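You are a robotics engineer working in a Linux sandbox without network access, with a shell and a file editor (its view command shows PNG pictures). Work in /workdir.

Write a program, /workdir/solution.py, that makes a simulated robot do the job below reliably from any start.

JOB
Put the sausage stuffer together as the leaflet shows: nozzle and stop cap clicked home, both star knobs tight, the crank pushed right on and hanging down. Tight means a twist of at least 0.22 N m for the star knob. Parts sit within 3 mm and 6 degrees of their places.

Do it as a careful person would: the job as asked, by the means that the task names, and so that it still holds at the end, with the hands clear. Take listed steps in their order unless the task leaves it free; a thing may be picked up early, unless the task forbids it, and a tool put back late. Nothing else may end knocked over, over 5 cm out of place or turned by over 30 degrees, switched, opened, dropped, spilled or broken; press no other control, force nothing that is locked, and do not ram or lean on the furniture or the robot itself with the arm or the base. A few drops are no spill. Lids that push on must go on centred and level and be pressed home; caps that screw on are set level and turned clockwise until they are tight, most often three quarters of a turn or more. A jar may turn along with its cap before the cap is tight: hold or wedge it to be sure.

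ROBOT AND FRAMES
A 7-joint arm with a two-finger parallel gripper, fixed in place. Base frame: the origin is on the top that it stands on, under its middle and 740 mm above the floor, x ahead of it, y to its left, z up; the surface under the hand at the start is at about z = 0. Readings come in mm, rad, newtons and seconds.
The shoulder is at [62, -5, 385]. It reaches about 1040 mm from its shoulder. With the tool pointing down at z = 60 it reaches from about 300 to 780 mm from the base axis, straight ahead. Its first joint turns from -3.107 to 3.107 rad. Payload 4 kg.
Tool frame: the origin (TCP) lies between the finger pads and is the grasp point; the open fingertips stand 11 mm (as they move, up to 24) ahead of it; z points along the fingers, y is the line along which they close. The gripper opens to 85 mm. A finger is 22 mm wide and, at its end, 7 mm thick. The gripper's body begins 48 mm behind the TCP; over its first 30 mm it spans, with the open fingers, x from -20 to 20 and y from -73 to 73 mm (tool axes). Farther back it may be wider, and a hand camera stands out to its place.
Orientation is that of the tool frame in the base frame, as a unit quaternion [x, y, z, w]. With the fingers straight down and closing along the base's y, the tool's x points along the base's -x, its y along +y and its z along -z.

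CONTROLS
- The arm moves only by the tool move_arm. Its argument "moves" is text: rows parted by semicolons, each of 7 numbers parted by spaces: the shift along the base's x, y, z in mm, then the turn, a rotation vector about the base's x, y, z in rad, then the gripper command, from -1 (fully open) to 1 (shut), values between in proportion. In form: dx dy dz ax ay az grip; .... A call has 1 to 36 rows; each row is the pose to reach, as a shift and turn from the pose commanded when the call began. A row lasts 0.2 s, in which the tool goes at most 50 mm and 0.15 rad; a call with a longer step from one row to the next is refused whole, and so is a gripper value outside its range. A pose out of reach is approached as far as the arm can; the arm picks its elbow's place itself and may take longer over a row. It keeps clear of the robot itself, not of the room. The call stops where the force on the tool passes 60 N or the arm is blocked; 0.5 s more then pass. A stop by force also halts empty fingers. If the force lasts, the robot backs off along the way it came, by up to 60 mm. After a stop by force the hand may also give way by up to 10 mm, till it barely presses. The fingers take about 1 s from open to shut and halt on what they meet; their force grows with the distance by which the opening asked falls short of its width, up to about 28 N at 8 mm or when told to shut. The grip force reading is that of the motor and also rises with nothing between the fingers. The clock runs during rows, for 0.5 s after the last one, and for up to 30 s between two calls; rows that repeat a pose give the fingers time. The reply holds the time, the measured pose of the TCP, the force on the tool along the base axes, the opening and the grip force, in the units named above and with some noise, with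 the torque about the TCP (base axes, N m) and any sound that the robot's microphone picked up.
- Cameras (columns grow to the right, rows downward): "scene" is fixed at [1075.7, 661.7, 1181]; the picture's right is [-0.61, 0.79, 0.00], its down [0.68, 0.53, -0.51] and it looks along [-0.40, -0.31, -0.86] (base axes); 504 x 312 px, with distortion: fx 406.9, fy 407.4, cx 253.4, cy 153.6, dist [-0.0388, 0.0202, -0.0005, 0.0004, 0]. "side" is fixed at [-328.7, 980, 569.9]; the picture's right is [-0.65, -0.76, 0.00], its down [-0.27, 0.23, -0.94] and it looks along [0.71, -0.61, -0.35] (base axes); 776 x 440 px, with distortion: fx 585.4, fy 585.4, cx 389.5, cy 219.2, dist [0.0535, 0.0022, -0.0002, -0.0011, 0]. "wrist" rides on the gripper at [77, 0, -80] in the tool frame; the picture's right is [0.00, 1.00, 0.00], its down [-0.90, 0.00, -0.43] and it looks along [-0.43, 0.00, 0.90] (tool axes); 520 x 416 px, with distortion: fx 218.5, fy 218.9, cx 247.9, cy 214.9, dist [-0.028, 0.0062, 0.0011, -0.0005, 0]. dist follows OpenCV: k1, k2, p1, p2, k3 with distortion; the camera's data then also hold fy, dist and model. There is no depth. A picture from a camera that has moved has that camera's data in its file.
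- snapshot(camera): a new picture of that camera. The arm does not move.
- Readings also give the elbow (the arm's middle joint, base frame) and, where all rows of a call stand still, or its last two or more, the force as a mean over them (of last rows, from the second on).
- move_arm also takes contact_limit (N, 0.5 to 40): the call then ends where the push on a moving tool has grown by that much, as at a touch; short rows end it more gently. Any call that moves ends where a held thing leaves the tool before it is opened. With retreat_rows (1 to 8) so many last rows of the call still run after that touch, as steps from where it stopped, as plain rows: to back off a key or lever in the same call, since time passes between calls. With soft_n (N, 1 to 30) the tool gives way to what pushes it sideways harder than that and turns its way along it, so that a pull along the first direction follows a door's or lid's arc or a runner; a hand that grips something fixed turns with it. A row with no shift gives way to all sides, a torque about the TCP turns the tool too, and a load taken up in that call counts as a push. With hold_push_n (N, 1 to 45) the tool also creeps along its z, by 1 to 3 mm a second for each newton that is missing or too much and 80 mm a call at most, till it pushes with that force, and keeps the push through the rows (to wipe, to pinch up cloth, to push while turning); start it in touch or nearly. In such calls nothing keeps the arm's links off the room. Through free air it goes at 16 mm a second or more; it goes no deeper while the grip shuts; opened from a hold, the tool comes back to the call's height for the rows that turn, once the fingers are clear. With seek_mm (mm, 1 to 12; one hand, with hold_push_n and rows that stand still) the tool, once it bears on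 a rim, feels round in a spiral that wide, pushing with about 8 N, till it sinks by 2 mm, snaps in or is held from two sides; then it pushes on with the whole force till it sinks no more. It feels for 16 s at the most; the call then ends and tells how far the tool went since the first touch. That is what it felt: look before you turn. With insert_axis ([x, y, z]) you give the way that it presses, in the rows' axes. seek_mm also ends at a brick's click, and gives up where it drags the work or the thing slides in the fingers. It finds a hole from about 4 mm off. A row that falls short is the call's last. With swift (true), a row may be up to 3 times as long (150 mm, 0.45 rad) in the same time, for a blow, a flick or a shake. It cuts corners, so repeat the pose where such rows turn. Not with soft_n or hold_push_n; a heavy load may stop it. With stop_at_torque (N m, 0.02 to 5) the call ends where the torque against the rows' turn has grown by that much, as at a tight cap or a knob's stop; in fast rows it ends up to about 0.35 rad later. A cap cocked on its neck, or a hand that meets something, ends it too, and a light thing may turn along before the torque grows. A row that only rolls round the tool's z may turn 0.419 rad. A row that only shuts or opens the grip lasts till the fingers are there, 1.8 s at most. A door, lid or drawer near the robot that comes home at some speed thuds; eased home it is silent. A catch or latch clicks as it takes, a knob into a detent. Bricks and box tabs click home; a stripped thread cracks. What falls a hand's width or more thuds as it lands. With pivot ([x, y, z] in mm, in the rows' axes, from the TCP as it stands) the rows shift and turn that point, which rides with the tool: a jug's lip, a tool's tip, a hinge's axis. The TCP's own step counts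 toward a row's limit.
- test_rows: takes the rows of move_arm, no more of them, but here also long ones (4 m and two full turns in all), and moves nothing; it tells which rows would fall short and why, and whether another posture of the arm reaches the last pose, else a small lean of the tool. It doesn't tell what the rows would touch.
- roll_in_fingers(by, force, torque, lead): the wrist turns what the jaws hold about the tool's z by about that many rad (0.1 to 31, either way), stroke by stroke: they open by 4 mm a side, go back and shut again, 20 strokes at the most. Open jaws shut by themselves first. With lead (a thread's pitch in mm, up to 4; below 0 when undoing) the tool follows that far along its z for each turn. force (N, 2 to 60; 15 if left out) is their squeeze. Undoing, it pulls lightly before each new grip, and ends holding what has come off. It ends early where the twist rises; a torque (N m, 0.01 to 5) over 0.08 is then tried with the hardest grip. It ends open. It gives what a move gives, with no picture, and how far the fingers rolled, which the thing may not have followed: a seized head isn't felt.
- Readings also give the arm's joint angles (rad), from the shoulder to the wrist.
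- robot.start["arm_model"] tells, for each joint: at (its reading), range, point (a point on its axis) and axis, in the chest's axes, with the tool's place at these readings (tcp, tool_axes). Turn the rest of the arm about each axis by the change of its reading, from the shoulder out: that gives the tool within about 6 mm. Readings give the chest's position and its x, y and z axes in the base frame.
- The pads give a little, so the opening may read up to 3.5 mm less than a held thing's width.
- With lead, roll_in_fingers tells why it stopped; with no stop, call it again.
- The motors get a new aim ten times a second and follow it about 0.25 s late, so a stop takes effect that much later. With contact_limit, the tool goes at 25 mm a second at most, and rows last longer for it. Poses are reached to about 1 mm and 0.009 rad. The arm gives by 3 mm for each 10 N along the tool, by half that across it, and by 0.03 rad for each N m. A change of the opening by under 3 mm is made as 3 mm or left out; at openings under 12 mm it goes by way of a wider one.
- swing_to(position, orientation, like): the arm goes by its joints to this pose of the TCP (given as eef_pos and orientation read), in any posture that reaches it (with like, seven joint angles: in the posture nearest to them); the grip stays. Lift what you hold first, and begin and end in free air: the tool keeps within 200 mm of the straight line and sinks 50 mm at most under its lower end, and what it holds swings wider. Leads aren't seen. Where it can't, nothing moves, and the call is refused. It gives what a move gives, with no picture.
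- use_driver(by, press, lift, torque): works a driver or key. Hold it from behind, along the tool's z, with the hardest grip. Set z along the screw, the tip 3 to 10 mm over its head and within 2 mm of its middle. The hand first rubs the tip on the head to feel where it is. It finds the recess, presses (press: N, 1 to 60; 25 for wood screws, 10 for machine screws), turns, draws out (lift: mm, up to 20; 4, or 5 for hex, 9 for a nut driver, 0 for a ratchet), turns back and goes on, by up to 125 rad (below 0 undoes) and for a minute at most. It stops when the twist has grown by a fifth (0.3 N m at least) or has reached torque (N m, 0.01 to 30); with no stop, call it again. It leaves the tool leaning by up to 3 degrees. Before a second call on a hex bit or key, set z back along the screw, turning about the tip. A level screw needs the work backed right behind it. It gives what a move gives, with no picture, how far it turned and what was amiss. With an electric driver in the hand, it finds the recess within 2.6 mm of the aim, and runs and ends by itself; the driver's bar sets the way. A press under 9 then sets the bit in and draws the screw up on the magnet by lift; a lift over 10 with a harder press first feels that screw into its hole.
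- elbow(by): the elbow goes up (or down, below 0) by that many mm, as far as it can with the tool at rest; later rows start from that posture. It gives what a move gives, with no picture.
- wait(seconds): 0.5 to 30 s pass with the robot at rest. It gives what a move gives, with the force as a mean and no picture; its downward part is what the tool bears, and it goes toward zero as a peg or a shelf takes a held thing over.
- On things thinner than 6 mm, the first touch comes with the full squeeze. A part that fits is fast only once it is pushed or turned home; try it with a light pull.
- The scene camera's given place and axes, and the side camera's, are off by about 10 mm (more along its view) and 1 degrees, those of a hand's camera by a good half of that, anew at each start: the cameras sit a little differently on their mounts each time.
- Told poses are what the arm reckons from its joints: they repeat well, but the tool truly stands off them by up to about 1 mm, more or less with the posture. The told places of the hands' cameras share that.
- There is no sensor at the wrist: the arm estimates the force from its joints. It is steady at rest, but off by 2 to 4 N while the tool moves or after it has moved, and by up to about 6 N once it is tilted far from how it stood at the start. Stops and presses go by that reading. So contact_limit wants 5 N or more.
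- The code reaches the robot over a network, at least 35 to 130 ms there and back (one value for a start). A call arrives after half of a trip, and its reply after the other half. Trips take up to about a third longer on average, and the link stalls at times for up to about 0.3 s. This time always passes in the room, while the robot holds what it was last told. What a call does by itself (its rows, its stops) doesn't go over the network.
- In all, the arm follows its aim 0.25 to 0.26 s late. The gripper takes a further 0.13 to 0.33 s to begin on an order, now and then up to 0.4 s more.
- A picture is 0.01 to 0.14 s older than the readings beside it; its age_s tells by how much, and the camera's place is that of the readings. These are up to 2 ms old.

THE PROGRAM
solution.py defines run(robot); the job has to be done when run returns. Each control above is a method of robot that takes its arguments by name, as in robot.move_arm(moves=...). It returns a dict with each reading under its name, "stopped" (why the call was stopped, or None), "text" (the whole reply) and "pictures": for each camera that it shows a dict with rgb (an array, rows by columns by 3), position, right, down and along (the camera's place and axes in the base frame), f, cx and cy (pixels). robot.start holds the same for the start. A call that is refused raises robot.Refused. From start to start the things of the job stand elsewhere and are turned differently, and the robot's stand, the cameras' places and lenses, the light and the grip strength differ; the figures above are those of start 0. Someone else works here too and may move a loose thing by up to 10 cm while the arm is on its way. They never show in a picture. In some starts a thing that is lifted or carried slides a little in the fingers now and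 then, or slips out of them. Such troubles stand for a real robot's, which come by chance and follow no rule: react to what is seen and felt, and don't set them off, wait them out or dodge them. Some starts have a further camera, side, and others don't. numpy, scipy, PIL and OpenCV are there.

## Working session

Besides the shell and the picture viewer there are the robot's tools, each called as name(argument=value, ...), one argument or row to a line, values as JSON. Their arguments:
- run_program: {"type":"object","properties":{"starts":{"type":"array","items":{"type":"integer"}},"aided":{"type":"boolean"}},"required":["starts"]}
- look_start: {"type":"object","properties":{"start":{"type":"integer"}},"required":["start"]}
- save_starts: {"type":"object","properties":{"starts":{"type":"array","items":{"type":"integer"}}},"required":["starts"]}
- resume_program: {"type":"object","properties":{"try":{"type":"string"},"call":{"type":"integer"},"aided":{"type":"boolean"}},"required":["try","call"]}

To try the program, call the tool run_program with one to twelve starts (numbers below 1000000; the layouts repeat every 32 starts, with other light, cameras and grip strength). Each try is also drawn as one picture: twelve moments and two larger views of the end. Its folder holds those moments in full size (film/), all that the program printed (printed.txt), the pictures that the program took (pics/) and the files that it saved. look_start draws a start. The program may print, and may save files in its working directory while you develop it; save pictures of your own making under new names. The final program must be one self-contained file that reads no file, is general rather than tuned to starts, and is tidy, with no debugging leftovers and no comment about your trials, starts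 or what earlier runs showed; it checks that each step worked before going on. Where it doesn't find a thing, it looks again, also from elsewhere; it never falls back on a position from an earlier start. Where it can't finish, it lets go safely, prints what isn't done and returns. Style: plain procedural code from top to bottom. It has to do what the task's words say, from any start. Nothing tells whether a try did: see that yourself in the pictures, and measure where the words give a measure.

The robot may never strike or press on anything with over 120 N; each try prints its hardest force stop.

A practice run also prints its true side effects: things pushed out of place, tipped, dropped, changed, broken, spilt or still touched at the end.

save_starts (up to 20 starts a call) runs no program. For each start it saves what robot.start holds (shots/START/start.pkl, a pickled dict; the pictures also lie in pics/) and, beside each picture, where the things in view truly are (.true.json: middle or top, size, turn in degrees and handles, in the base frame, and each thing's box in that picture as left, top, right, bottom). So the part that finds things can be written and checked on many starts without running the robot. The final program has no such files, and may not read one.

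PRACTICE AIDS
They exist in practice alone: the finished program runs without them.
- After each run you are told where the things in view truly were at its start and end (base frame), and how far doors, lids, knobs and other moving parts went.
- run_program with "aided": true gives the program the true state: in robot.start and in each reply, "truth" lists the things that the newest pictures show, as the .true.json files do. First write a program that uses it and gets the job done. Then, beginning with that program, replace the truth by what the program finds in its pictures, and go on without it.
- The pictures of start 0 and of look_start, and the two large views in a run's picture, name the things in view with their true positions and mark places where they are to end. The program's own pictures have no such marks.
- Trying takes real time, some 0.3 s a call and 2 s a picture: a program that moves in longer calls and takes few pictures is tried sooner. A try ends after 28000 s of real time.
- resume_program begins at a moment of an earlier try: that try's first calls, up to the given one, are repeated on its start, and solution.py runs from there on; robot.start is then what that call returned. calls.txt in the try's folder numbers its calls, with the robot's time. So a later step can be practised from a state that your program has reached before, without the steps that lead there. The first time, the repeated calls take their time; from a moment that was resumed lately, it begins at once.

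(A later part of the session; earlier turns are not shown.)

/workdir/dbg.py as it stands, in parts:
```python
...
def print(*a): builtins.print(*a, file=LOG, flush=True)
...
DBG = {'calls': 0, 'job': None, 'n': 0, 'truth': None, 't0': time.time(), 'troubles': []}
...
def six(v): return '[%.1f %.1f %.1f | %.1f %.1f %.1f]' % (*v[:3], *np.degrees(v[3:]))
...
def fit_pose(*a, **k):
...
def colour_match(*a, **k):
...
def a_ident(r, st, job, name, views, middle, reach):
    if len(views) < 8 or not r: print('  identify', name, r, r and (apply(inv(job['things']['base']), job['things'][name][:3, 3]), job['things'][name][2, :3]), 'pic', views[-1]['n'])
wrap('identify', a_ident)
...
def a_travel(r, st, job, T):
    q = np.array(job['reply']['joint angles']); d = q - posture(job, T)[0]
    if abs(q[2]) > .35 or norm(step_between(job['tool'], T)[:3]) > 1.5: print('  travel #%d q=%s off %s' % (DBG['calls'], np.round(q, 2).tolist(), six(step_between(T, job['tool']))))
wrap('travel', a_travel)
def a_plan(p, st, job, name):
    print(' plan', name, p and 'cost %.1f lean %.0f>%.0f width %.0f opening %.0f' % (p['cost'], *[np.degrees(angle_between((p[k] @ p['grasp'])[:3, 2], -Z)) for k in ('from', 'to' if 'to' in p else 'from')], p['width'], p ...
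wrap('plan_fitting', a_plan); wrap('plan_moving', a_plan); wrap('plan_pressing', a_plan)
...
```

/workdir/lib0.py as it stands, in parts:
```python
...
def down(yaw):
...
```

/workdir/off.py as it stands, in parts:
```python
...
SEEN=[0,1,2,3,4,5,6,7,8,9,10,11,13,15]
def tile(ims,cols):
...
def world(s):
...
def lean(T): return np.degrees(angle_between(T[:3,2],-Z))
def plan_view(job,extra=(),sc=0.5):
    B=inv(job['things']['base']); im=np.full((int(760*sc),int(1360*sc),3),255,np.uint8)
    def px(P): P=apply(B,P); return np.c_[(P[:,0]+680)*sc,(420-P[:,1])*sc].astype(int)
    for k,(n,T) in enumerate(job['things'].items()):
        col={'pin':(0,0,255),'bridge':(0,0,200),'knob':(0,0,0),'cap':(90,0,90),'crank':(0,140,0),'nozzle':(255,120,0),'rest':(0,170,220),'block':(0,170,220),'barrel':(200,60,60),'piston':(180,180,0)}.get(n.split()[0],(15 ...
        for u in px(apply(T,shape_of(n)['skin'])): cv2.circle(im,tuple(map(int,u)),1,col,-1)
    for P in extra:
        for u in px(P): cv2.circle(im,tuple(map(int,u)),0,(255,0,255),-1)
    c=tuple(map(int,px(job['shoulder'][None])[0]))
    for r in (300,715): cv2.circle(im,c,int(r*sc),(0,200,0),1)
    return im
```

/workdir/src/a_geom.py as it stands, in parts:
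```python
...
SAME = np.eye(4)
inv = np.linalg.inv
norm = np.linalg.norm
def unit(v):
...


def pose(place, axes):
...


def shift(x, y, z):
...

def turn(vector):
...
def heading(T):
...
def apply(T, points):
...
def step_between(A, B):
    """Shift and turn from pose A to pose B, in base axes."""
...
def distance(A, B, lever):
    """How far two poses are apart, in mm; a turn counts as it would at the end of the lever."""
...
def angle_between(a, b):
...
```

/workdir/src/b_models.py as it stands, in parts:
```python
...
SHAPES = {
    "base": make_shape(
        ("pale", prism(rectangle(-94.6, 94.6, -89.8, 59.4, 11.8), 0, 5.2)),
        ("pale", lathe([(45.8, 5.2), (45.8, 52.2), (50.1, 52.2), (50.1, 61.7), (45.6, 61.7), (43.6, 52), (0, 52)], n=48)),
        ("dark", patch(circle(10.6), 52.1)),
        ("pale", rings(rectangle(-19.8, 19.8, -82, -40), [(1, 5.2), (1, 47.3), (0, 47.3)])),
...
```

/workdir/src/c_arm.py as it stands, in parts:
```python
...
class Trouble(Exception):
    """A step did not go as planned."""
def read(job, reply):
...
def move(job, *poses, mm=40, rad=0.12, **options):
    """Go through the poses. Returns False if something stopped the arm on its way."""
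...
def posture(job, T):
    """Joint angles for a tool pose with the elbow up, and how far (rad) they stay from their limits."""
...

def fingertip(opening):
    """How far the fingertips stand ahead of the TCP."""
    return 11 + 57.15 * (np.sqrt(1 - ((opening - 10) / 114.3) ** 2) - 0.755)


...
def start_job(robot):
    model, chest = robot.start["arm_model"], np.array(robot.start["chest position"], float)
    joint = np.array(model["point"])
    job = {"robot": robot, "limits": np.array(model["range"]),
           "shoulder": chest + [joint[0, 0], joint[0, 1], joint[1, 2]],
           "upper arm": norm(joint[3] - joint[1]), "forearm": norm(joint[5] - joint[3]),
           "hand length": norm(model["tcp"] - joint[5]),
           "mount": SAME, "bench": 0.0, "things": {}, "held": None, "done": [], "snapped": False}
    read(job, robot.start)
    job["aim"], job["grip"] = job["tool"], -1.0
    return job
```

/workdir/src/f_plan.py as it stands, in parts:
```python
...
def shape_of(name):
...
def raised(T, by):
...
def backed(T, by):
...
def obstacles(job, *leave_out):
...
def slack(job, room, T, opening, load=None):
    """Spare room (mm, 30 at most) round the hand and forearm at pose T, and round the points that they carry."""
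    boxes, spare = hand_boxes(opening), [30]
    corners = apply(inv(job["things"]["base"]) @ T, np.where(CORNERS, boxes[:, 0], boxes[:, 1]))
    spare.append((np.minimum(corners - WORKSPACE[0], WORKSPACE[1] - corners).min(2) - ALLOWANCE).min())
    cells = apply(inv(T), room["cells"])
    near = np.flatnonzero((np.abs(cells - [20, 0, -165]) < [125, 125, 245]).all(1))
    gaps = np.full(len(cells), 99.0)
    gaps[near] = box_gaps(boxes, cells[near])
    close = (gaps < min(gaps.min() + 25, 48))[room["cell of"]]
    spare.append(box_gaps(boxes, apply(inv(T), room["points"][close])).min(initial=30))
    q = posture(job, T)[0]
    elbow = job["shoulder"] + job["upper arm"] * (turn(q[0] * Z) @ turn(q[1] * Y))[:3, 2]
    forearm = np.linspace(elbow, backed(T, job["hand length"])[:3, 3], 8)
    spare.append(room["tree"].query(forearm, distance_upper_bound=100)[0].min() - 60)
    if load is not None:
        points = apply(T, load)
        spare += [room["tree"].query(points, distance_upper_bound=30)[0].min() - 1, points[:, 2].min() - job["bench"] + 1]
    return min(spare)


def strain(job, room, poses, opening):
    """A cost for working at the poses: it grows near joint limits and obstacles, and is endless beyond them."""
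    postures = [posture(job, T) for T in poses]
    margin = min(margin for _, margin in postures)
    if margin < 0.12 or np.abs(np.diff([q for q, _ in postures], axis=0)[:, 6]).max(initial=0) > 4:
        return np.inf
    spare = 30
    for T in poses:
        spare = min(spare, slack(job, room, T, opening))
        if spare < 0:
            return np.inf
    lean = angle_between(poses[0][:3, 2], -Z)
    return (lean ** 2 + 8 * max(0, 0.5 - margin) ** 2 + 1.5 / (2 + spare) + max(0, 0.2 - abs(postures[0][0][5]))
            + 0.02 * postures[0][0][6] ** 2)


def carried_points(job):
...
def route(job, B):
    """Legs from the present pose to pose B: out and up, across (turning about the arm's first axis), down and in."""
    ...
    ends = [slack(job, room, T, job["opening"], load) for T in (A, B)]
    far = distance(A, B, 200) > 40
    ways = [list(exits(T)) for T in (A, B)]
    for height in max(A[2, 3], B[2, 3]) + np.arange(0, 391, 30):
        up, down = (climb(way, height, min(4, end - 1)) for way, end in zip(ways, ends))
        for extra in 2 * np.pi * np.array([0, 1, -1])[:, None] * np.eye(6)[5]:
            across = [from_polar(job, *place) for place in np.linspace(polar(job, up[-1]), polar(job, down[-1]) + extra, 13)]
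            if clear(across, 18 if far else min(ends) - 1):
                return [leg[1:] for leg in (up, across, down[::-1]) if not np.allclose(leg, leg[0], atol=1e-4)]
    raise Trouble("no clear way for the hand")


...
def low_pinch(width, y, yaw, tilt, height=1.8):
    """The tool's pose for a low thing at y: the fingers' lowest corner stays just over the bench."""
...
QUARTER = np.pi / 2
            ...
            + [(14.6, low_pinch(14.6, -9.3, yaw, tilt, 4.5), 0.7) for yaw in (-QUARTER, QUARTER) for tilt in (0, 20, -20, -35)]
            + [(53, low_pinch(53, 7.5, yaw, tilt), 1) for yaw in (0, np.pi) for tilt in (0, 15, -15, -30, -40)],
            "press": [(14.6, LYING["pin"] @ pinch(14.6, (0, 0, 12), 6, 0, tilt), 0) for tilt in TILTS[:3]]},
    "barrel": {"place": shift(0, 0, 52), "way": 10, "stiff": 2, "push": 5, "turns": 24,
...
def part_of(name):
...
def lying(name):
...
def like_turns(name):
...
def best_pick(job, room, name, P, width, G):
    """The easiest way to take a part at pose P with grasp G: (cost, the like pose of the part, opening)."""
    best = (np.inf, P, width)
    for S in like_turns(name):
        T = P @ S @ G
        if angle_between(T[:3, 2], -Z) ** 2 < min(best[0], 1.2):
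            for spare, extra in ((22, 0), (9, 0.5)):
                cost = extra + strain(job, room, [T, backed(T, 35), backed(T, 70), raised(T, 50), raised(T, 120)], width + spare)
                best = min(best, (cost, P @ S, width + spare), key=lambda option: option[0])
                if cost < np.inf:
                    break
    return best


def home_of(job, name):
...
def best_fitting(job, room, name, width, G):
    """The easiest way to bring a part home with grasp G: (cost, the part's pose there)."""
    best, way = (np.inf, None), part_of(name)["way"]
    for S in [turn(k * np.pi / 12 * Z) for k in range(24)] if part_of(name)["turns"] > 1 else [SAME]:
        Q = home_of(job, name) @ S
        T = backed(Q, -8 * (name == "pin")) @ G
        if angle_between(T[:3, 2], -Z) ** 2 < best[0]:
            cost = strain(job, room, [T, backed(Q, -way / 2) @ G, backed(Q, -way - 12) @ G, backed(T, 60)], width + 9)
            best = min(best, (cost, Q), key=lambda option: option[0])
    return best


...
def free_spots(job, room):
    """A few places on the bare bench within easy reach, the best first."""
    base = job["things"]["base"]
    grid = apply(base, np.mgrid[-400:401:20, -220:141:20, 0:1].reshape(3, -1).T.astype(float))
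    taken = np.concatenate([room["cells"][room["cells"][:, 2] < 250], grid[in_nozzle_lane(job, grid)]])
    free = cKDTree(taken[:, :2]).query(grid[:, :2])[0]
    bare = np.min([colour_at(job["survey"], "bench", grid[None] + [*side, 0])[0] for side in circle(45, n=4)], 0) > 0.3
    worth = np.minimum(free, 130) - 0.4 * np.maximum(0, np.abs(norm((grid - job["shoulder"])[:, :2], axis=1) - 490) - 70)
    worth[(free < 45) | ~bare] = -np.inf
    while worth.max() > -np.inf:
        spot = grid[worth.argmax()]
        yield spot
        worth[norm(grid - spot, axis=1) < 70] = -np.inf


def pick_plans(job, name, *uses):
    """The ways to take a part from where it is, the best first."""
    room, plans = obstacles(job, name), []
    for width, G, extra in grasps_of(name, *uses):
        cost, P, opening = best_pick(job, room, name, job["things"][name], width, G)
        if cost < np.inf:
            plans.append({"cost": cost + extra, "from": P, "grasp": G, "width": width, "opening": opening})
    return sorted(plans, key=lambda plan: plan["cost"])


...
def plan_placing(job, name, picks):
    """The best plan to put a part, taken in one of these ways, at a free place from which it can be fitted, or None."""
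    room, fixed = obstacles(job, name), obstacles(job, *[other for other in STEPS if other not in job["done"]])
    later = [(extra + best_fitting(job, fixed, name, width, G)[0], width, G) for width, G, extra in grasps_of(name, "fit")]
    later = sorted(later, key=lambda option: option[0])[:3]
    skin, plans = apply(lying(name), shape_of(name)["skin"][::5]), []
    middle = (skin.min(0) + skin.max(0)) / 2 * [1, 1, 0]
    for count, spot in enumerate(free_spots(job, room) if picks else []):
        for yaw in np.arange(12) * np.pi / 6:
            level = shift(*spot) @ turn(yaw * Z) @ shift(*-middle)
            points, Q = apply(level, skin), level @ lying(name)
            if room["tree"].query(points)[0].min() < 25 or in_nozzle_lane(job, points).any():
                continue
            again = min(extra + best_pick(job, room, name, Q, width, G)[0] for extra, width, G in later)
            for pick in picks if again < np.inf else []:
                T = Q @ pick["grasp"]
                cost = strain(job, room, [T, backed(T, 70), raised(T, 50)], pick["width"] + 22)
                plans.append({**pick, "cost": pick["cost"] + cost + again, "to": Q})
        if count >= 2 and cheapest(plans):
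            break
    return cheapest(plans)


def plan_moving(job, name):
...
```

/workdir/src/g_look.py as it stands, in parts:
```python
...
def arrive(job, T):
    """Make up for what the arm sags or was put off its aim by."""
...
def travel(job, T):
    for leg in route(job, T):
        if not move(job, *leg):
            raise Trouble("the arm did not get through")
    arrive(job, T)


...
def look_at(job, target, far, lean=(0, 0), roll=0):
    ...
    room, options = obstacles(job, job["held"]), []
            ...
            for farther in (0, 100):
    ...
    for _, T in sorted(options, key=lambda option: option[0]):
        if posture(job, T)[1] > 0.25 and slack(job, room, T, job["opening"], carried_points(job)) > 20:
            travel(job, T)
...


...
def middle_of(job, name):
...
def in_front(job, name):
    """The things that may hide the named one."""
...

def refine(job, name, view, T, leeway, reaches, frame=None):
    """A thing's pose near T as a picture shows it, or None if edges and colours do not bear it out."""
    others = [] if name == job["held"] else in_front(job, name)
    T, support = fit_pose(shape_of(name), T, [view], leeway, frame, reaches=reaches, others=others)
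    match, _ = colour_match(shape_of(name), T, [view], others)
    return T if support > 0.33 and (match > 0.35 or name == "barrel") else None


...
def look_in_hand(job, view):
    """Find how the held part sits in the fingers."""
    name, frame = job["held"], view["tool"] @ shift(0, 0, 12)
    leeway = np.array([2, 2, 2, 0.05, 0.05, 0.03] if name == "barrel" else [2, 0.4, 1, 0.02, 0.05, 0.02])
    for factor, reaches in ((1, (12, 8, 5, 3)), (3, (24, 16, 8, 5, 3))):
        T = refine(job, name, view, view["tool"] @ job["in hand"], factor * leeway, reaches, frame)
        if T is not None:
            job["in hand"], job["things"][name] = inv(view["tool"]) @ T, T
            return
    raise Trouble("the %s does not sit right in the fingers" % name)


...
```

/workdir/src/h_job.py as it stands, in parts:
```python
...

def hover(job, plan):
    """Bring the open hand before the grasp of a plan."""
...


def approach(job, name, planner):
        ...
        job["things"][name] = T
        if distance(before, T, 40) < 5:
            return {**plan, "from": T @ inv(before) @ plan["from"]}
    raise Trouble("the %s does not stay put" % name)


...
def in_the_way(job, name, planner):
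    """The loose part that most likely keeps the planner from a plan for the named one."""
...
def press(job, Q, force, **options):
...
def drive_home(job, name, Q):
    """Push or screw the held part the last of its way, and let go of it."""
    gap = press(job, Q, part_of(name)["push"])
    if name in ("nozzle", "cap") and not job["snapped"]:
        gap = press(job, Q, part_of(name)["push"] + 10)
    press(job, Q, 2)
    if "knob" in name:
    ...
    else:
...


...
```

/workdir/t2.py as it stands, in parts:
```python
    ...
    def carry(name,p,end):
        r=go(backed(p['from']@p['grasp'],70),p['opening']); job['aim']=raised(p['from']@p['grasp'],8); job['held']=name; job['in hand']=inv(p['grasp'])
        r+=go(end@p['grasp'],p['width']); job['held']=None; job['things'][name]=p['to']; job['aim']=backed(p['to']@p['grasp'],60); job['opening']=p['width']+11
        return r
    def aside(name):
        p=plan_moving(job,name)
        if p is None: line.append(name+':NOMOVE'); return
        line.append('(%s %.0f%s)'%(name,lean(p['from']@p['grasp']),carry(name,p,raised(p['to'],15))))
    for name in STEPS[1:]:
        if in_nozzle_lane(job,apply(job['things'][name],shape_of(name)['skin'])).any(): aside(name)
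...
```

```bash
cd /workdir; sed -n 26,45p runs/015_start8/log.txt | cut -c1-200; cat runs/01[45]_start*/log.txt | grep -E "^  (look_in_hand|approach|look_at_seat|look_over)" | python3 -c "
import sys,re,collections,numpy as np
D=collections.defaultdict(list)
for l in sys.stdin:
    m=re.match(r'  (\w+) (\w+)( \d)? pic \d+ (ok|BAD) sup (\S+) col (\S+)',l)
    if m: D[m[1],m[2],m[4]].append((float(m[5]),float(m[6])))
for k in sorted(D):
    a=np.array(D[k])
    if k[2]=='ok': print(k,len(a),'sup min %.2f med %.2f col min %.2f'%(a[:,0].min(),np.median(a[:,0]),a[:,1].min()))
    else: print(k,len(a),sorted(set(D[k]))[::1+len(a)//14])
"
```

```text
   #89 move_arm {'contact_limit': 8} t=180 F=[-0.7 -1.9 -0.4] M=[-0.08, -0.14, 0.1] w=19.9 stopped in row 8: TOUCH
    -> part at [-0.7 0.4 24.5 | -0.1 -0.2 0.1]
   #90 move_arm {'hold_push_n': 10, 'seek_mm': 3} t=185 F=[-1.3 -1.1 -0.5] M=[-0.16, -0.27, 0.14] w=19.9 the tool went since the first touch: [0.4, 16.4, 2.6] / stopped in row 10: it sank and bears ag
    -> part at [-0.1 3.3 8.4 | -0.7 -0.5 -0.1]
   #91 move_arm {'hold_push_n': 26} t=188 F=[  4.4 -25.6  -5.7] M=[-0.25, -0.03, -0.03] w=19.9 
    -> part at [-0.5 3.5 5.4 | -2.0 -1.4 0.3]
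   #92 move_arm {'hold_push_n': 36} t=190 F=[  7.  -36.6  -9.5] M=[-0.45, 0.0, -0.06] w=19.9 
    -> part at [-0.7 3.2 5.4 | -2.7 -1.6 0.4]
   #93 move_arm {'hold_push_n': 2} t=193 F=[ 0.6 -0.9 -0.4] M=[0.03, -0.04, 0.05] w=19.9 
    -> part at [-0.4 2.8 5.0 | -0.7 -0.5 -0.1]
  stuffer pic 18 sup 0.57 [-0.1  0.7  0. ]
  look_at_seat nozzle pic 18 ok sup 0.61 col 0.92 [-0.4 0.8 0.0 | -0.5 -0.5 0.0] w=30.8
  travel #100 q=[-1.13, 0.96, -0.36, 1.2, -0.1, 1.11, -0.7] off [0.4 0.3 0.8 | -0.1 0.2 -0.2]
  stuffer pic 19 sup 0.56 [0.1 0.7 0.2]
  look_at_seat nozzle pic 19 ok sup 0.65 col 0.91 [0.4 0.3 0.1 | 0.3 0.4 -0.0] w=30.8
  travel #104 q=[-0.52, 0.98, -0.42, 1.2, 0.75, 1.29, 0.29] off [0.0 0.8 -0.1 | 0.0 0.2 -0.0]
  stuffer pic 20 sup 0.56 [-0.6 -0.3  0.3]
  look_at_seat nozzle pic 20 ok sup 0.63 col 0.95 [-0.1 0.2 0.2 | -0.9 -0.7 0.0] w=30.8
  SEAT nozzle gap 5.8 
 plan nozzle cost 0.1 lean 1>1 width 20 opening 42
('approach', 'barrel', 'ok') 15 sup min 0.43 med 0.49 col min 0.41
('approach', 'bridge', 'ok') 16 sup min 0.42 med 0.54 col min 0.86
('approach', 'cap', 'ok') 6 sup min 0.44 med 0.52 col min 0.93
('approach', 'crank', 'ok') 4 sup min 0.56 med 0.59 col min 0.74
('approach', 'knob', 'BAD') 2 [(0.25, 0.92), (0.26, 0.93)]
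('approach', 'knob', 'ok') 31 sup min 0.46 med 0.55 col min 0.89
('approach', 'nozzle', 'ok') 12 sup min 0.53 med 0.58 col min 0.74
('approach', 'pin', 'ok') 28 sup min 0.44 med 0.57 col min 0.88
('approach', 'piston', 'ok') 11 sup min 0.39 med 0.52 col min 0.82
('look_at_seat', 'barrel', 'ok') 10 sup min 0.41 med 0.60 col min 0.49
('look_at_seat', 'bridge', 'ok') 10 sup min 0.40 med 0.55 col min 0.87
('look_at_seat', 'cap', 'ok') 3 sup min 0.45 med 0.53 col min 0.85
('look_at_seat', 'crank', 'ok') 1 sup min 0.42 med 0.42 col min 0.56
('look_at_seat', 'knob', 'ok') 21 sup min 0.34 med 0.52 col min 0.71
('look_at_seat', 'nozzle', 'ok') 15 sup min 0.49 med 0.62 col min 0.82
('look_at_seat', 'pin', 'ok') 10 sup min 0.45 med 0.59 col min 0.77
('look_at_seat', 'piston', 'BAD') 3 [(0.3, 0.47), (0.35, 0.07), (0.4, 0.24)]
('look_at_seat', 'piston', 'ok') 10 sup min 0.38 med 0.49 col min 0.45
('look_in_hand', 'barrel', 'BAD') 2 [(0.29, 0.2), (0.3, 0.2)]
('look_in_hand', 'barrel', 'ok') 24 sup min 0.35 med 0.48 col min 0.09
('look_in_hand', 'bridge', 'ok') 28 sup min 0.39 med 0.49 col min 0.79
('look_in_hand', 'cap', 'ok') 12 sup min 0.40 med 0.44 col min 0.84
('look_in_hand', 'crank', 'ok') 8 sup min 0.41 med 0.48 col min 0.58
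('look_in_hand', 'knob', 'BAD') 94 [(0.15, 0.91), (0.18, 0.89), (0.2, 0.89), (0.22, 0.9), (0.25, 0.9), (0.29, 0.9), (0.3, 0.93)]
('look_in_hand', 'knob', 'ok') 39 sup min 0.33 med 0.42 col min 0.82
('look_in_hand', 'nozzle', 'ok') 25 sup min 0.48 med 0.65 col min 0.39
('look_in_hand', 'pin', 'BAD') 3 [(0.31, 0.48), (0.31, 0.49), (0.33, 0.89)]
('look_in_hand', 'pin', 'ok') 45 sup min 0.35 med 0.48 col min 0.71
('look_in_hand', 'piston', 'ok') 21 sup min 0.40 med 0.51 col min 0.76
('look_over', 'barrel', 'BAD') 2 [(0.02, 0.02), (0.04, 0.03)]
('look_over', 'bridge', 'BAD') 1 [(0.02, 0.01)]
('look_over', 'knob', 'BAD') 4 [(0.02, 0.01), (0.28, 0.69), (0.32, 0.81), (0.33, 0.72)]
('look_over', 'pin', 'BAD') 2 [(0.02, 0.0), (0.06, 0.0)]
```

```bash
cd /workdir; sed -n 12,26p runs/015_start8/log.txt | cut -c1-220; sed -n 45,54p runs/015_start8/log.txt | cut -c1-200;  for s in 0 1 2 4 6 7 9 10 11 13; do grep -A9 -m1 "stuffer pic" runs/015_start$s/log.txt | grep -E "part at|snap" | sed -E 's/.*hold_push_n.: ([0-9]+).*snap/snap@\1/; s/.*part at//' | tr '\n' ' '; echo; done
```

```text
  approach barrel pic 11 ok sup 0.61 col 0.84 [-0.2 0.0 0.8 | -0.1 -0.0 0.7] w=29.2
  look_in_hand barrel pic 12 ok sup 0.55 col 0.66 [-0.1 -1.3 -0.0 | 1.4 -0.0 0.6] w=7.0
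  look_in_hand barrel pic 13 ok sup 0.47 col 0.25 [-0.0 -0.8 5.2 | 4.5 -0.1 -0.0] w=7.0
 plan nozzle cost 0.5 lean 12>12 width 20 opening 42
  travel #66 q=[-0.82, 1.27, -0.58, 0.77, 0.53, 1.02, 0.3] off [0.1 0.1 -0.2 | -0.3 0.0 -0.2]
  approach nozzle pic 14 ok sup 0.62 col 0.86 [-0.8 0.5 0.3 | 0.0 0.0 -0.1] w=42.5
  look_in_hand nozzle pic 15 ok sup 0.75 col 0.64 [-0.0 -0.3 0.0 | 0.1 -1.2 -0.1] w=19.9
  look_in_hand nozzle pic 16 ok sup 0.77 col 0.72 [-0.7 -0.0 -0.1 | -0.0 -1.1 0.1] w=19.9
  stuffer pic 16 sup 0.00 [0. 0. 0.]
   #83 move_arm {'contact_limit': 8} t=173 F=[-0.8 -1.6 -0.1] M=[0.06, -0.03, 0.1] w=19.9 stopped in row 7: TOUCH
    -> part at [-1.2 -0.0 24.9 | -0.2 -0.2 0.0]
    -> part at [-0.3 -0.4 40.1 | -0.0 -0.1 -0.3]
  look_in_hand nozzle pic 17 ok sup 0.77 col 0.73 [-0.2 0.0 -0.1 | -0.0 -0.3 0.0] w=19.9
  stuffer pic 17 sup 0.00 [0. 0. 0.]
   #89 move_arm {'contact_limit': 8} t=180 F=[-0.7 -1.9 -0.4] M=[-0.08, -0.14, 0.1] w=19.9 stopped in row 8: TOUCH
 plan nozzle cost 0.1 lean 1>1 width 20 opening 42
   #115 move_arm {'hold_push_n': 26} t=230 F=[  4.2 -26.   -0.1] M=[0.03, 0.1, -0.03] w=20.3 
    -> part at [-0.6 -0.2 5.2 | -1.6 -0.8 0.5]
   #116 move_arm {'hold_push_n': 36} t=233 F=[  3.3 -35.4  -4.4] M=[-0.41, -0.12, 0.04] w=20.3 heard: snap
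    -> part at [-0.6 -0.6 -0.3 | -2.3 -0.8 0.5]
   #117 move_arm {'hold_push_n': 2} t=235 F=[ 0.1 -2.8  0.6] M=[-0.24, -0.09, -0.01] w=20.3 
    -> part at [-0.5 -1.1 -0.7 | -0.3 -0.0 0.0]
  stuffer pic 21 sup 0.58 [0.1 0.8 0.1]
  look_at_seat nozzle pic 21 ok sup 0.62 col 0.93 [-0.1 0.1 0.5 | 0.2 0.2 -0.0] w=31.6
  SEAT nozzle gap 0.5 snapped
 [-0.1 0.6 14.4 | -0.2 0.0 -0.2]  [0.1 1.0 9.0 | -0.8 0.2 -0.3] snap@26  [0.8 0.8 0.3 | -1.7 0.7 -0.6]  [0.6 0.6 0.4 | 0.0 -0.1 -0.1] 
 [0.2 0.3 10.9 | -0.1 -0.1 0.5] snap@26  [-0.3 0.4 0.0 | -1.2 -0.5 0.7]  [0.1 0.0 0.1 | -0.1 0.0 0.3]   SEAT nozzle gap 0.2 snapped 
 [-0.3 0.5 14.1 | -0.5 -0.2 0.1]  [-0.4 0.5 7.6 | -0.5 -0.2 0.0] snap@26  [-0.1 0.2 -1.5 | -1.5 -0.5 0.3]  [-0.1 0.1 -1.5 | -0.4 0.1 0.0] 
 [-0.6 1.3 14.8 | -0.4 -0.4 -0.2]  [-0.5 1.4 8.3 | -0.7 -0.5 -0.3] snap@26  [-0.3 0.9 -0.9 | -1.7 -0.8 -0.0]  [-0.2 0.6 -0.7 | -0.2 -0.1 -0.0] 
 [-0.5 0.6 10.6 | -0.1 0.1 -0.1] snap@26  [-0.4 0.7 -1.3 | -1.5 -0.4 0.1]  [-0.3 0.5 -1.1 | -0.1 0.2 -0.2]   SEAT nozzle gap 0.1 snapped 
 [0.4 0.2 10.9 | -0.2 -0.3 0.1] snap@26  [0.7 0.6 -1.1 | -1.6 -0.7 0.4]  [0.7 0.3 -0.9 | -0.1 -0.3 0.2]   SEAT nozzle gap -1.2 snapped 
 [0.0 0.1 11.5 | 0.1 0.1 0.1]  [-0.2 0.2 8.0 | -0.3 -0.0 0.2] snap@26  [-0.1 0.0 -1.3 | -1.2 -0.3 0.5]  [-0.2 0.3 -1.5 | 0.2 0.1 0.2] 
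 [-0.7 1.2 22.6 | -0.2 0.1 0.1]  [-0.8 0.1 11.0 | -0.0 0.1 -0.0] snap@26  [-0.9 0.6 -1.0 | -1.4 -0.3 0.4]  [-0.8 0.4 -0.9 | -0.0 0.1 -0.0] 
 [0.1 -0.1 15.0 | -0.6 0.1 -0.3]  [0.2 0.0 8.3 | -0.7 0.4 -0.4] snap@26  [0.1 -0.0 -0.4 | -1.8 0.9 -0.7]  [-0.1 -0.4 -0.8 | -0.2 0.0 -0.2] 
 [-0.3 0.8 10.7 | 0.2 -0.0 -0.1] snap@26  [-0.5 1.2 -1.3 | -1.0 -0.5 0.3]  [-0.4 0.8 -1.5 | 0.2 -0.0 -0.1]   SEAT nozzle gap 0.1 snapped 
```

```bash
cd /workdir; cat > t1.py <<'E'
from off import *
for s in SEEN:
    job,views=world(s); B=inv(job['things']['base'])
    print(s,apply(B,job['shoulder']).round(), 'pin',apply(B,middle_of(job,'pin')).round(), 'leaflet',apply(B,job['things']['leaflet'][:3,3]).round(), round(np.degrees(heading(B@job['things']['leaflet']))))
ims=[]
for s in (4,5,11,13):
    job,views=world(s); im=plan_view(job,sc=0.5); cv2.putText(im,str(s),(5,25),0,.8,(0,0,0),2); ims.append(im)
cv2.imwrite('v/a.png',tile(ims,2))
E
OMP_NUM_THREADS=1 python3 t1.py; sed -n 163,172p runs/015_start4/log.txt | cut -c1-250
```

```text
0 [470. 220. 385.] pin [-307.   23.    8.] leaflet [-32. 207.   0.] -4
1 [-410.  219.  385.] pin [ -33. -114.    8.] leaflet [-91. 205.   0.] 0
2 [-460.  118.  385.] pin [-353.  -87.    8.] leaflet [ 37. 187.   0.] -5
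3 [-411.  219.  385.] pin [-263.   -1.    7.] leaflet [ 91. 214.   0.] 8
4 [-428.  177.  385.] pin [-298.  -51.    8.] leaflet [-16. 223.   0.] 5
5 [420. 170. 385.] pin [-111.   24.    8.] leaflet [ 40. 217.   0.] 1
6 [-361.  171.  385.] pin [-24. 108.   8.] leaflet [-47. 216.   0.] 0
7 [-310.  219.  385.] pin [-335. -102.    7.] leaflet [-16. 234.   0.] 1
8 [-460.  219.  385.] pin [  80. -123.    8.] leaflet [ 12. 193.   0.] 12
9 [-460.  170.  385.] pin [  -6. -170.    8.] leaflet [-94. 201.   0.] -4
10 [-460.  170.  385.] pin [  36. -153.    8.] leaflet [-111.  188.    1.] -7
11 [488. 177. 385.] pin [-244. -118.    7.] leaflet [-98. 181.   0.] 0
13 [-460.  220.  385.] pin [-324.  -26.    8.] leaflet [-87. 218.   1.] 3
15 [-461.  220.  385.] pin [-265. -161.    8.] leaflet [-96. 207.   0.] -2
 plan crank None
 plan crank cost 3.2 lean 36>36 width 22 opening 44
  approach crank pic 68 ok sup 0.67 col 0.84 [-1.4 -0.8 0.6 | 0.1 0.0 0.0] w=44.0
  look_in_hand crank pic 69 ok sup 0.64 col 0.72 [0.6 0.4 -1.0 | -0.3 -0.7 0.2] w=22.0
  travel #444 q=[-0.06, 1.36, -0.71, 1.04, 0.07, 0.74, 1.43] off [-0.8 -0.3 -0.3 | 0.3 0.5 -0.0]
  look_in_hand crank pic 70 ok sup 0.66 col 0.74 [-0.0 0.4 -0.1 | -0.1 -0.2 0.1] w=22.0
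 plan crank cost 1.9 lean 55>35 width 22 opening 44
   #455 move_arm {} t=1128 F=[-0.6  0.6  0.3] M=[-0.01, 0.2, -0.08] w=40.4 the forearm leant on something, up to 68 N / hardest press of base, trunk or arm so far: 60 N / stops so far: 1 / stopped in row 12: the arm was blocked (forearm on something 
Trouble: the arm did not get through
   #456 wait {} t=1130 F=[-0.6  0.6  0.2] M=[-0.02, 0.19, -0.07] w=40.4 hardest press of base, trunk or arm so far: 60 N / stops so far: 1
```

View /workdir/v/a.png

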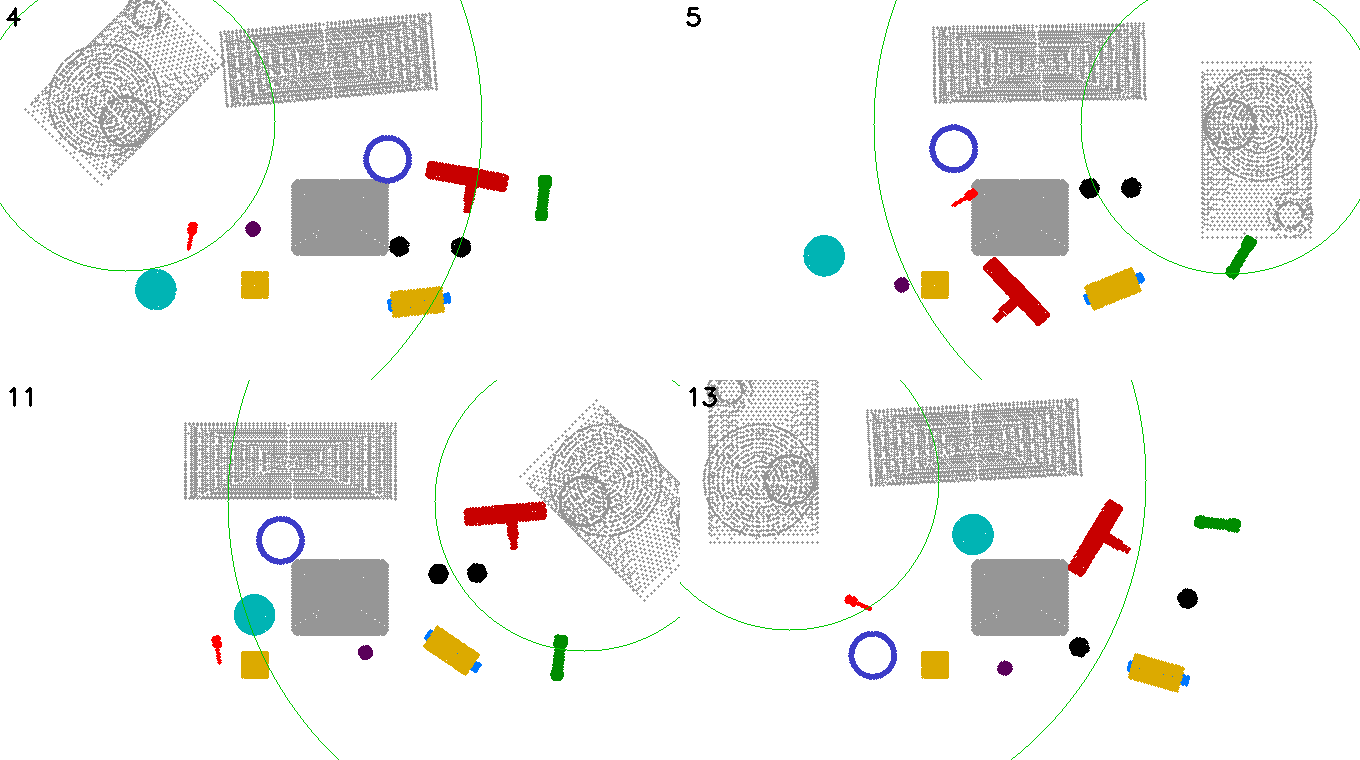

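```bash
cd /workdir; cp -r src /tmp/src_ctx3; python3 - <<'E'
import re
def sub(f,a,b,n=1):
    s=open('src/'+f).read(); assert s.count(a)>=1,(f,a); assert n==0 or s.count(a)==n,(f,a,s.count(a)); open('src/'+f,'w').write(s.replace(a,b))

# ---- arm
sub('c_arm.py','''def fingertip(opening):''','''def elbow_at(job, T):
    q = posture(job, T)[0]
    return job["shoulder"] + job["upper arm"] * (turn(q[0] * Z) @ turn(q[1] * Y))[:3, 2]


def raise_elbow(job):
    """The elbow drifts sideways as the arm moves: bring it back, in small swings that leave the tool where it is."""
    T = job["aim"]
    for _ in range(5):
        if norm(job["reply"]["elbow"] - elbow_at(job, T)) < 20:
            return
        joints = np.array(job["reply"]["joint angles"])
        change = posture(job, T)[0] - joints
        try:
            reply = job["robot"].swing_to(position=T[:3, 3].tolist(),
                                          orientation=Rotation.from_matrix(T[:3, :3]).as_quat().tolist(),
                                          like=(joints + change * min(1, 0.4 / np.abs(change).max())).tolist())
        except job["robot"].Refused:
            return
        if read(job, reply)["stopped"]:
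            raise Trouble("the elbow did not get through")


def fingertip(opening):''')
sub('c_arm.py','''"done": [], "snapped": False}''','''"done": [], "snapped": False,
           "barred": []}''')

# ---- planning
sub('f_plan.py','''    q = posture(job, T)[0]
    elbow = job["shoulder"] + job["upper arm"] * (turn(q[0] * Z) @ turn(q[1] * Y))[:3, 2]
    forearm = np.linspace(elbow, backed(T, job["hand length"])[:3, 3], 8)
    spare.append(room["tree"].query(forearm, distance_upper_bound=100)[0].min() - 60)
''','''    forearm = np.linspace(elbow_at(job, T), backed(T, job["hand length"])[:3, 3], 12)
    spare.append(room["tree"].query(forearm, distance_upper_bound=100)[0].min() - 65)
''')
sub('f_plan.py','''def strain(job, room, poses, opening):''','''def barred(job, T):
    """Whether the arm was once stopped on its way to about this pose."""
    return any(distance(T, other, 100) < 40 for other in job["barred"])


def strain(job, room, poses, opening):''')
sub('f_plan.py','''    if margin < 0.12 or np.abs(np.diff([q for q, _ in postures], axis=0)[:, 6]).max(initial=0) > 4:
        return np.inf
    spare = 30
    for T in poses:
        spare = min(spare, slack(job, room, T, opening))
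        if spare < 0:
''','''    if margin < 0.12 or np.abs(np.diff([q[6] for q, _ in postures])).max() > 4:
        return np.inf
    spare = 30
    for T in poses:
        spare = min(spare, slack(job, room, T, opening))
        if spare < 0 or barred(job, T):
''')
sub('f_plan.py','''                return [leg[1:] for leg in (up, across, down[::-1]) if not np.allclose(leg, leg[0], atol=1e-4)]
''','''                return up[1:], across[1:] if far else [down[-1]], down[-2::-1]
''')
sub('f_plan.py','''
            + [(53, low_pinch(53, 7.5, yaw, tilt), 1) for yaw in (0, np.pi) for tilt in (0, 15, -15, -30, -40)],''',''',''')
sub('f_plan.py','''    """The easiest way to take a part at pose P with grasp G: (cost, the like pose of the part, opening)."""
    best = (np.inf, P, width)''','''    """The easiest way to take a part at pose P with grasp G or a like one: (cost, that grasp, opening)."""
    best = (np.inf, G, width)''')
sub('f_plan.py','best = min(best, (cost, P @ S, width + spare), key','best = min(best, (cost, S @ G, width + spare), key')
sub('f_plan.py','''    for S in [turn(k * np.pi / 12 * Z) for k in range(24)] if part_of(name)["turns"] > 1 else [SAME]:
''','''    for S in like_turns(name):
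''')
sub('f_plan.py','''        cost, P, opening = best_pick(job, room, name, job["things"][name], width, G)
        if cost < np.inf:
            plans.append({"cost": cost + extra, "from": P, "grasp": G, "width": width, "opening": opening})''','''        cost, G, opening = best_pick(job, room, name, job["things"][name], width, G)
        if cost < np.inf:
            plans.append({"cost": cost + extra, "grasp": G, "width": width, "opening": opening})''')
sub('f_plan.py','''                T = Q @ pick["grasp"]
                cost = strain(job, room, [T, backed(T, 70), raised(T, 50)], pick["width"] + 22)
                plans.append({**pick, "cost": pick["cost"] + cost + again, "to": Q})''','''                to = min((Q @ S for S in like_turns(name)), key=lambda like: round((like @ pick["grasp"])[2, 2], 3))
                T = to @ pick["grasp"]
                cost = strain(job, room, [T, backed(T, 70), raised(T, 50)], pick["width"] + 22)
                plans.append({**pick, "cost": pick["cost"] + cost + again, "to": to})''')
sub('f_plan.py','np.mgrid[-400:401:20, -220:141:20, 0:1]','np.mgrid[-460:461:20, -180:141:20, 0:1]')

# ---- looking
sub('g_look.py','''    for leg in route(job, T):
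        if not move(job, *leg):
            raise Trouble("the arm did not get through")
    arrive(job, T)
''','''    up, across, down = route(job, T)
    stretches = [across[i:i + 4] for i in range(0, len(across), 4)]
    for leg in (up, *stretches, down):
        if not np.allclose(leg, job["aim"], atol=1e-4) and not move(job, *leg, mm=25 if leg is down else 40):
            if "left the tool" in job["reply"]["text"]:
                raise Trouble("the %s slipped from the fingers" % job["held"])
            job["barred"].append(T)
            raise Trouble("the arm did not get through")
        if leg is not down and len(across) > 1:
            raise_elbow(job)
    arrive(job, T)
''')
sub('g_look.py','''        if posture(job, T)[1] > 0.25 and slack(job, room, T, job["opening"], carried_points(job)) > 20:''','''        if posture(job, T)[1] > 0.25 and slack(job, room, T, job["opening"]) > 20 and not barred(job, T):''')
sub('g_look.py','''    others = [] if name == job["held"] else in_front(job, name)
    T, support = fit_pose(shape_of(name), T, [view], leeway, frame, reaches=reaches, others=others)
    match, _ = colour_match(shape_of(name), T, [view], others)
    return T if support > 0.33 and (match > 0.35 or name == "barrel") else None
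''','''    others = in_front(job, name)
    if "knob" in name:
        T = star_phase(view, T, leeway, reaches, frame, others)
    T, support = fit_pose(shape_of(name), T, [view], leeway, frame, reaches=reaches, others=others)
    match = 0.6 if name == "barrel" else colour_match(shape_of(name), T, [view], others)[0]
    return T if match > 0.35 and support + 0.2 * match > 0.41 else None
''')
sub('g_look.py','''def refine(job, name, view, T, leeway, reaches, frame=None):''','''def star_phase(view, T, leeway, reaches, frame, others):
    """The turn of a knob near pose T at which its star suits the picture best."""
    return max((T @ turn(k * np.pi / 12 * Z) for k in (0, -1, 1, 2)),
               key=lambda like: fit_pose(SHAPES["knob"], like, [view], leeway, frame, reaches=reaches, others=others)[1])


def refine(job, name, view, T, leeway, reaches, frame=None):''')
sub('g_look.py','''    """Find how the held part sits in the fingers."""
    name, frame = job["held"], view["tool"] @ shift(0, 0, 12)
''','''    """Find how the held part sits in the fingers, if the picture shows that."""
    name, frame = job["held"], view["tool"] @ shift(0, 0, 12)
    job["things"][name] = view["tool"] @ job["in hand"]
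''')
sub('g_look.py','''        T = refine(job, name, view, view["tool"] @ job["in hand"], factor * leeway, reaches, frame)
        if T is not None:
            job["in hand"], job["things"][name] = inv(view["tool"]) @ T, T
            return
    raise Trouble("the %s does not sit right in the fingers" % name)
''','''        T = refine(job, name, view, job["things"][name], factor * leeway, reaches, frame)
        if T is not None:
            job["in hand"], job["things"][name] = inv(view["tool"]) @ T, T
            return
''')
E
grep -n '"from"' src/*.py dbg.py t2.py
```

```text
src/h_job.py:11:    travel(job, backed(plan["from"] @ plan["grasp"], 70))
src/h_job.py:28:            return {**plan, "from": T @ inv(before) @ plan["from"]}
src/h_job.py:33:    T = plan["from"] @ plan["grasp"]
src/h_job.py:38:            job["held"], job["in hand"] = name, inv(job["tool"]) @ plan["from"]
src/h_job.py:209:    return backed(plan["from"], (inv(home_of(job, name)) @ plan["from"])[2, 3])
```

```bash
cd /workdir; python3 - <<'E'
def sub(f,a,b,n=1):
    s=open(f).read(); assert s.count(a)==n,(f,a,s.count(a)); open(f,'w').write(s.replace(a,b))
H='src/h_job.py'
sub(H,'def hover(job, plan):','def hover(job, name, plan):')
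sub(H,'backed(plan["from"] @ plan["grasp"], 70)','backed(job["things"][name] @ plan["grasp"], 70)')
sub(H,'hover(job, plan)','hover(job, name, plan)',2)
sub(H,'''        if distance(before, T, 40) < 5:
            return {**plan, "from": T @ inv(before) @ plan["from"]}
''','''        spin = turn(heading(inv(before) @ T) * Z) if part_of(name)["turns"] > 1 else SAME
        if distance(before @ spin, T, 40) < 5:
            return {**plan, "grasp": inv(spin) @ plan["grasp"], "to": plan["to"] @ spin}
''')
sub(H,'T = plan["from"] @ plan["grasp"]','T = job["things"][name] @ plan["grasp"]')
sub(H,'inv(job["tool"]) @ plan["from"]','inv(job["tool"]) @ job["things"][name]')
sub(H,'''    return backed(plan["from"], (inv(home_of(job, name)) @ plan["from"])[2, 3])''','''    return backed(job["things"][name], (inv(home_of(job, name)) @ job["things"][name])[2, 3])''')
sub(H,'''    gap = press(job, Q, part_of(name)["push"])
    if name in ("nozzle", "cap") and not job["snapped"]:
        gap = press(job, Q, part_of(name)["push"] + 10)
''','''    for more in (0, 9, 18):
        gap = press(job, Q, part_of(name)["push"] + more)
        if job["snapped"] or name not in ("nozzle", "cap"):
            break
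''')
sub('dbg.py',"[np.degrees(angle_between((p[k] @ p['grasp'])[:3, 2], -Z)) for k in ('from', 'to' if 'to' in p else 'from')]","[np.degrees(angle_between((T @ p['grasp'])[:3, 2], -Z)) for T in (job['things'][name], p.get('to', job['things'][name]))]")
sub('dbg.py',"if abs(q[2]) > .35 or norm(step_between(job['tool'], T)[:3]) > 1.5: print('  travel #%d q=%s off %s' % (DBG['calls'], np.round(q, 2).tolist(), six(step_between(T, job['tool']))))",
 "e = job['reply']['elbow'] - elbow_at(job, T)\n    if norm(e) > 35 or norm(step_between(job['tool'], T)[:3]) > 1.5: print('  travel #%d elbow %s q=%s off %s' % (DBG['calls'], e, np.round(q, 2).tolist(), six(step_between(T, job['tool']))))")
s=open('t2.py').read().replace("p['from']","job['things'][name]").replace("line.append('(%s %.0f%s)'%(name,lean(job['things'][name]@p['grasp'])","line.append('(%s %.0f%s)'%(name,lean(job['things'][name]@p['grasp'])")
s=s.replace("""        p=plan_moving(job,name)
        if p is None: line.append(name+':NOMOVE'); return
""","""        p=plan_moving(job,name)
        if p is None and depth: aside(in_the_way(job,name,plan_moving),depth-1); p=plan_moving(job,name)
        if p is None: line.append(name+':NOMOVE'); return
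""").replace("def aside(name):","def aside(name,depth=2):")
open('t2.py','w').write(s)
E
export OMP_NUM_THREADS=1; (python3 t2.py 0 1 2 3 4 5 6 > /tmp/a.txt 2>&1 &  python3 t2.py 7 8 9 10 11 13 15 > /tmp/b.txt 2>&1; wait); cat /tmp/a.txt /tmp/b.txt
```

```text
0 noz 0>0 (pin 30) pin 45>45 bar 7>7 pis 12>12 bri 12>12 kno 0>0 kno 0>0 (cap 24) cap 0>0 (crank 24) cra 55>35 26s
1 (pin 0) noz 24>24 pin 45>45 bar 7>7 pis 0>0 bri 0>0 kno 0>0 kno 0>0 cap 0>0 (crank 12) cra 55>35 15s
2 noz 12>12 (pin 15) pin 45>45 bar 7>7 pis 0>0 bri 0>0 kno 0>0 (knob 2 12) kno 0>0 cap 0>0 cra 45>45 24s
3 noz 0>0 (pin 15) pin 45>45 bar 7>7 pis 12>12 bri 0>0 (knob 1 12) kno 0>0 (knob 2 12) kno 0>0 cap 0>0 (crank 24) cra 55>35 24s
4 noz 0>0 (pin 15) pin 45>45 bar 7>7 pis 12>12 bri 0>0 kno 0>0 kno 0>0 cap 12>12 (crank 36) cra 55>35 16s
5 (bridge 0) noz 0>0 (barrel 7) pin:NOMOVE pin:NONE bar 7>7 pis 36>36 bri 0>0 kno 0>0 (knob 2 24) kno 0>0 cap 12>12 (crank 12) cra 55>35 62s
6 noz 12>12 (pin 15) pin 45>45 bar 14>14 pis 12>12 bri 12>12 kno 0>0 kno 0>0 cap 12>12 (crank 24) cra 45>45 13s
7 (cap 0) noz 0>0 (pin 15) pin 45>45 bar 7>7 pis 12>12 bri 0>0 kno 0>0 (knob 2 12) kno 0>0 cap 0>0 (crank 12) cra 55>35 32s
8 (barrel 7) noz 12>12 (pin 15) pin 45>45 bar 7>7 pis 12>12 (bridge 24) bri 0>0 kno 0>0 kno 0>0 cap 0>0 (crank 36) cra 55>35 29s
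9 (pin 0) noz 12>12 pin 45>45 bar 7>7 pis 24>24 bri 0>0 kno 0>0 (knob 2 24) kno 0>0 cap 12>12 cra 45>45 18s
10 (pin 0) noz 24>24 pin 45>45 bar 7>7 pis 24>24 (bridge 24) bri 0>0 kno 0>0 kno 0>0 cap 0>0 (crank 12) cra 55>35!R 18s
11 (cap 0) noz 0>0 (piston 12) pin:NOMOVE pin:NONE bar 7>7 pis 0>0 (bridge 36) bri 0>0 kno 0>0 (knob 2 24) kno 0>0 cap 0>0 (crank 12) cra 55>35 69s
13 (cap 0) noz 24>24 (barrel 7) (pin 15) pin 55>35!R!R bar 7>7 pis 0>0 bri 0>0 kno 0>0 (knob 2 24) kno 0>0 cap 0>0 (crank 36) cra 55>35 53s
15 (cap 0) noz 24>24 (pin 0) pin 45>45 bar 7>7 pis 12>12 bri 0>0 kno 0>0 (knob 2 24) kno 0>0 cap 0>0 (crank 24) cra 55>35 32s
```

```bash
cd /workdir; cat > t1.py <<'E'
from off import *
for s,gone in ((11,['piston']),(5,['barrel','bridge']),(13,['barrel'])):
    job,views=world(s); job['survey']=views
    for g in gone: del job['things'][g]
    room=obstacles(job,'pin'); P=job['things']['pin']; out=[]
    print(s,'radius',norm((P[:3,3]-job['shoulder'])[:2]).round(),'axis vs radial',np.degrees(angle_between(P[:3,2],unit((P[:3,3]-job['shoulder'])*[1,1,0]))).round(),P[2,3])
    for skew in (0,.3,-.3,.6,-.6,.75,-.75):
      for yaw in (-QUARTER,QUARTER):
        for tilt in (0,15,25,35,-15,-25,-35,-45,-55):
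          for h,rolls in ((1.8,(0,)),(3,(-.12,.12)),(4.5,(-.26,.26))):
           for r in rolls:
            w=14.6+12*abs(skew); T=P@turn(r*Z)@inv(lying('pin'))@low_pinch(w,-9.3,yaw+skew,tilt,h)
            poses=[T, backed(T, 35), backed(T, 70), raised(T, 50), raised(T, 120)]
            m=[posture(job,A)[1] for A in poses]
            if m[0]>0.0: out.append((min(m),min(slack(job,room,A,w+9) for A in poses),skew,round(yaw,1),tilt,r,np.round(m,2).tolist()))
    out.sort(key=lambda o:-min(o[0]-.12,o[1]/10+.02))
    for o in out[:7]: print('  m %.2f slack %.1f'%o[:2],o[2:])
    print(len(pick_plans(job,'pin','fit','move')))
E
OMP_NUM_THREADS=1 python3 t1.py
```

```text
11 radius 789.0 axis vs radial 104.0 7.4
  m 0.52 slack 1.5 (-0.75, 1.6, -25, 0, [0.52, 0.62, 0.7, 0.55, 0.54])
  m 0.52 slack 1.5 (-0.75, -1.6, 25, 0, [0.52, 0.62, 0.7, 0.55, 0.54])
  m 0.73 slack 1.4 (-0.75, 1.6, -35, 0, [0.73, 0.83, 0.92, 0.77, 0.78])
  m 0.73 slack 1.4 (-0.75, -1.6, 35, 0, [0.73, 0.83, 0.92, 0.77, 0.78])
  m 0.41 slack 1.4 (-0.6, 1.6, -25, 0, [0.41, 0.5, 0.58, 0.44, 0.43])
  m 0.41 slack 1.4 (-0.6, -1.6, 25, 0, [0.41, 0.5, 0.58, 0.44, 0.43])
  m 0.60 slack 1.4 (-0.6, 1.6, -35, 0, [0.6, 0.7, 0.78, 0.64, 0.65])
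3
5 radius 545.0 axis vs radial 164.0 7.4
  m 0.59 slack 1.0 (-0.75, 1.6, 25, 0.12, [0.73, 0.67, 0.59, 0.71, 0.6])
  m 0.27 slack 0.3 (-0.75, 1.6, 35, 0.26, [0.51, 0.4, 0.27, 0.5, 0.39])
  m 0.22 slack 0.1 (-0.3, 1.6, 25, -0.12, [0.48, 0.37, 0.22, 0.48, 0.37])
  m 0.69 slack 0.0 (-0.3, 1.6, 15, -0.12, [0.82, 0.77, 0.72, 0.81, 0.69])
  m 0.42 slack -0.3 (-0.6, 1.6, 25, 0, [0.6, 0.52, 0.42, 0.59, 0.48])
  m 0.53 slack -0.5 (-0.6, 1.6, 25, 0.12, [0.68, 0.61, 0.53, 0.67, 0.55])
  m 0.78 slack -0.7 (-0.6, 1.6, 15, 0, [0.9, 0.87, 0.82, 0.91, 0.78])
0
13 radius 277.0 axis vs radial 142.0 7.4
  m 0.36 slack 2.0 (-0.75, 1.6, 15, 0, [0.37, 0.39, 0.42, 0.36, 0.37])
  m 0.53 slack 2.0 (-0.75, 1.6, 25, 0, [0.55, 0.59, 0.63, 0.53, 0.54])
  m 0.36 slack 2.0 (-0.6, 1.6, 15, 0, [0.37, 0.39, 0.42, 0.36, 0.37])
  m 0.33 slack 1.9 (0.75, 1.6, 35, 0, [0.38, 0.4, 0.43, 0.35, 0.33])
  m 0.70 slack 1.9 (-0.75, 1.6, 35, 0, [0.74, 0.79, 0.85, 0.71, 0.7])
  m 0.53 slack 1.9 (-0.6, 1.6, 25, 0, [0.55, 0.59, 0.63, 0.53, 0.54])
  m 0.40 slack 1.9 (0.6, 1.6, 35, 0, [0.45, 0.47, 0.51, 0.41, 0.4])
6
```

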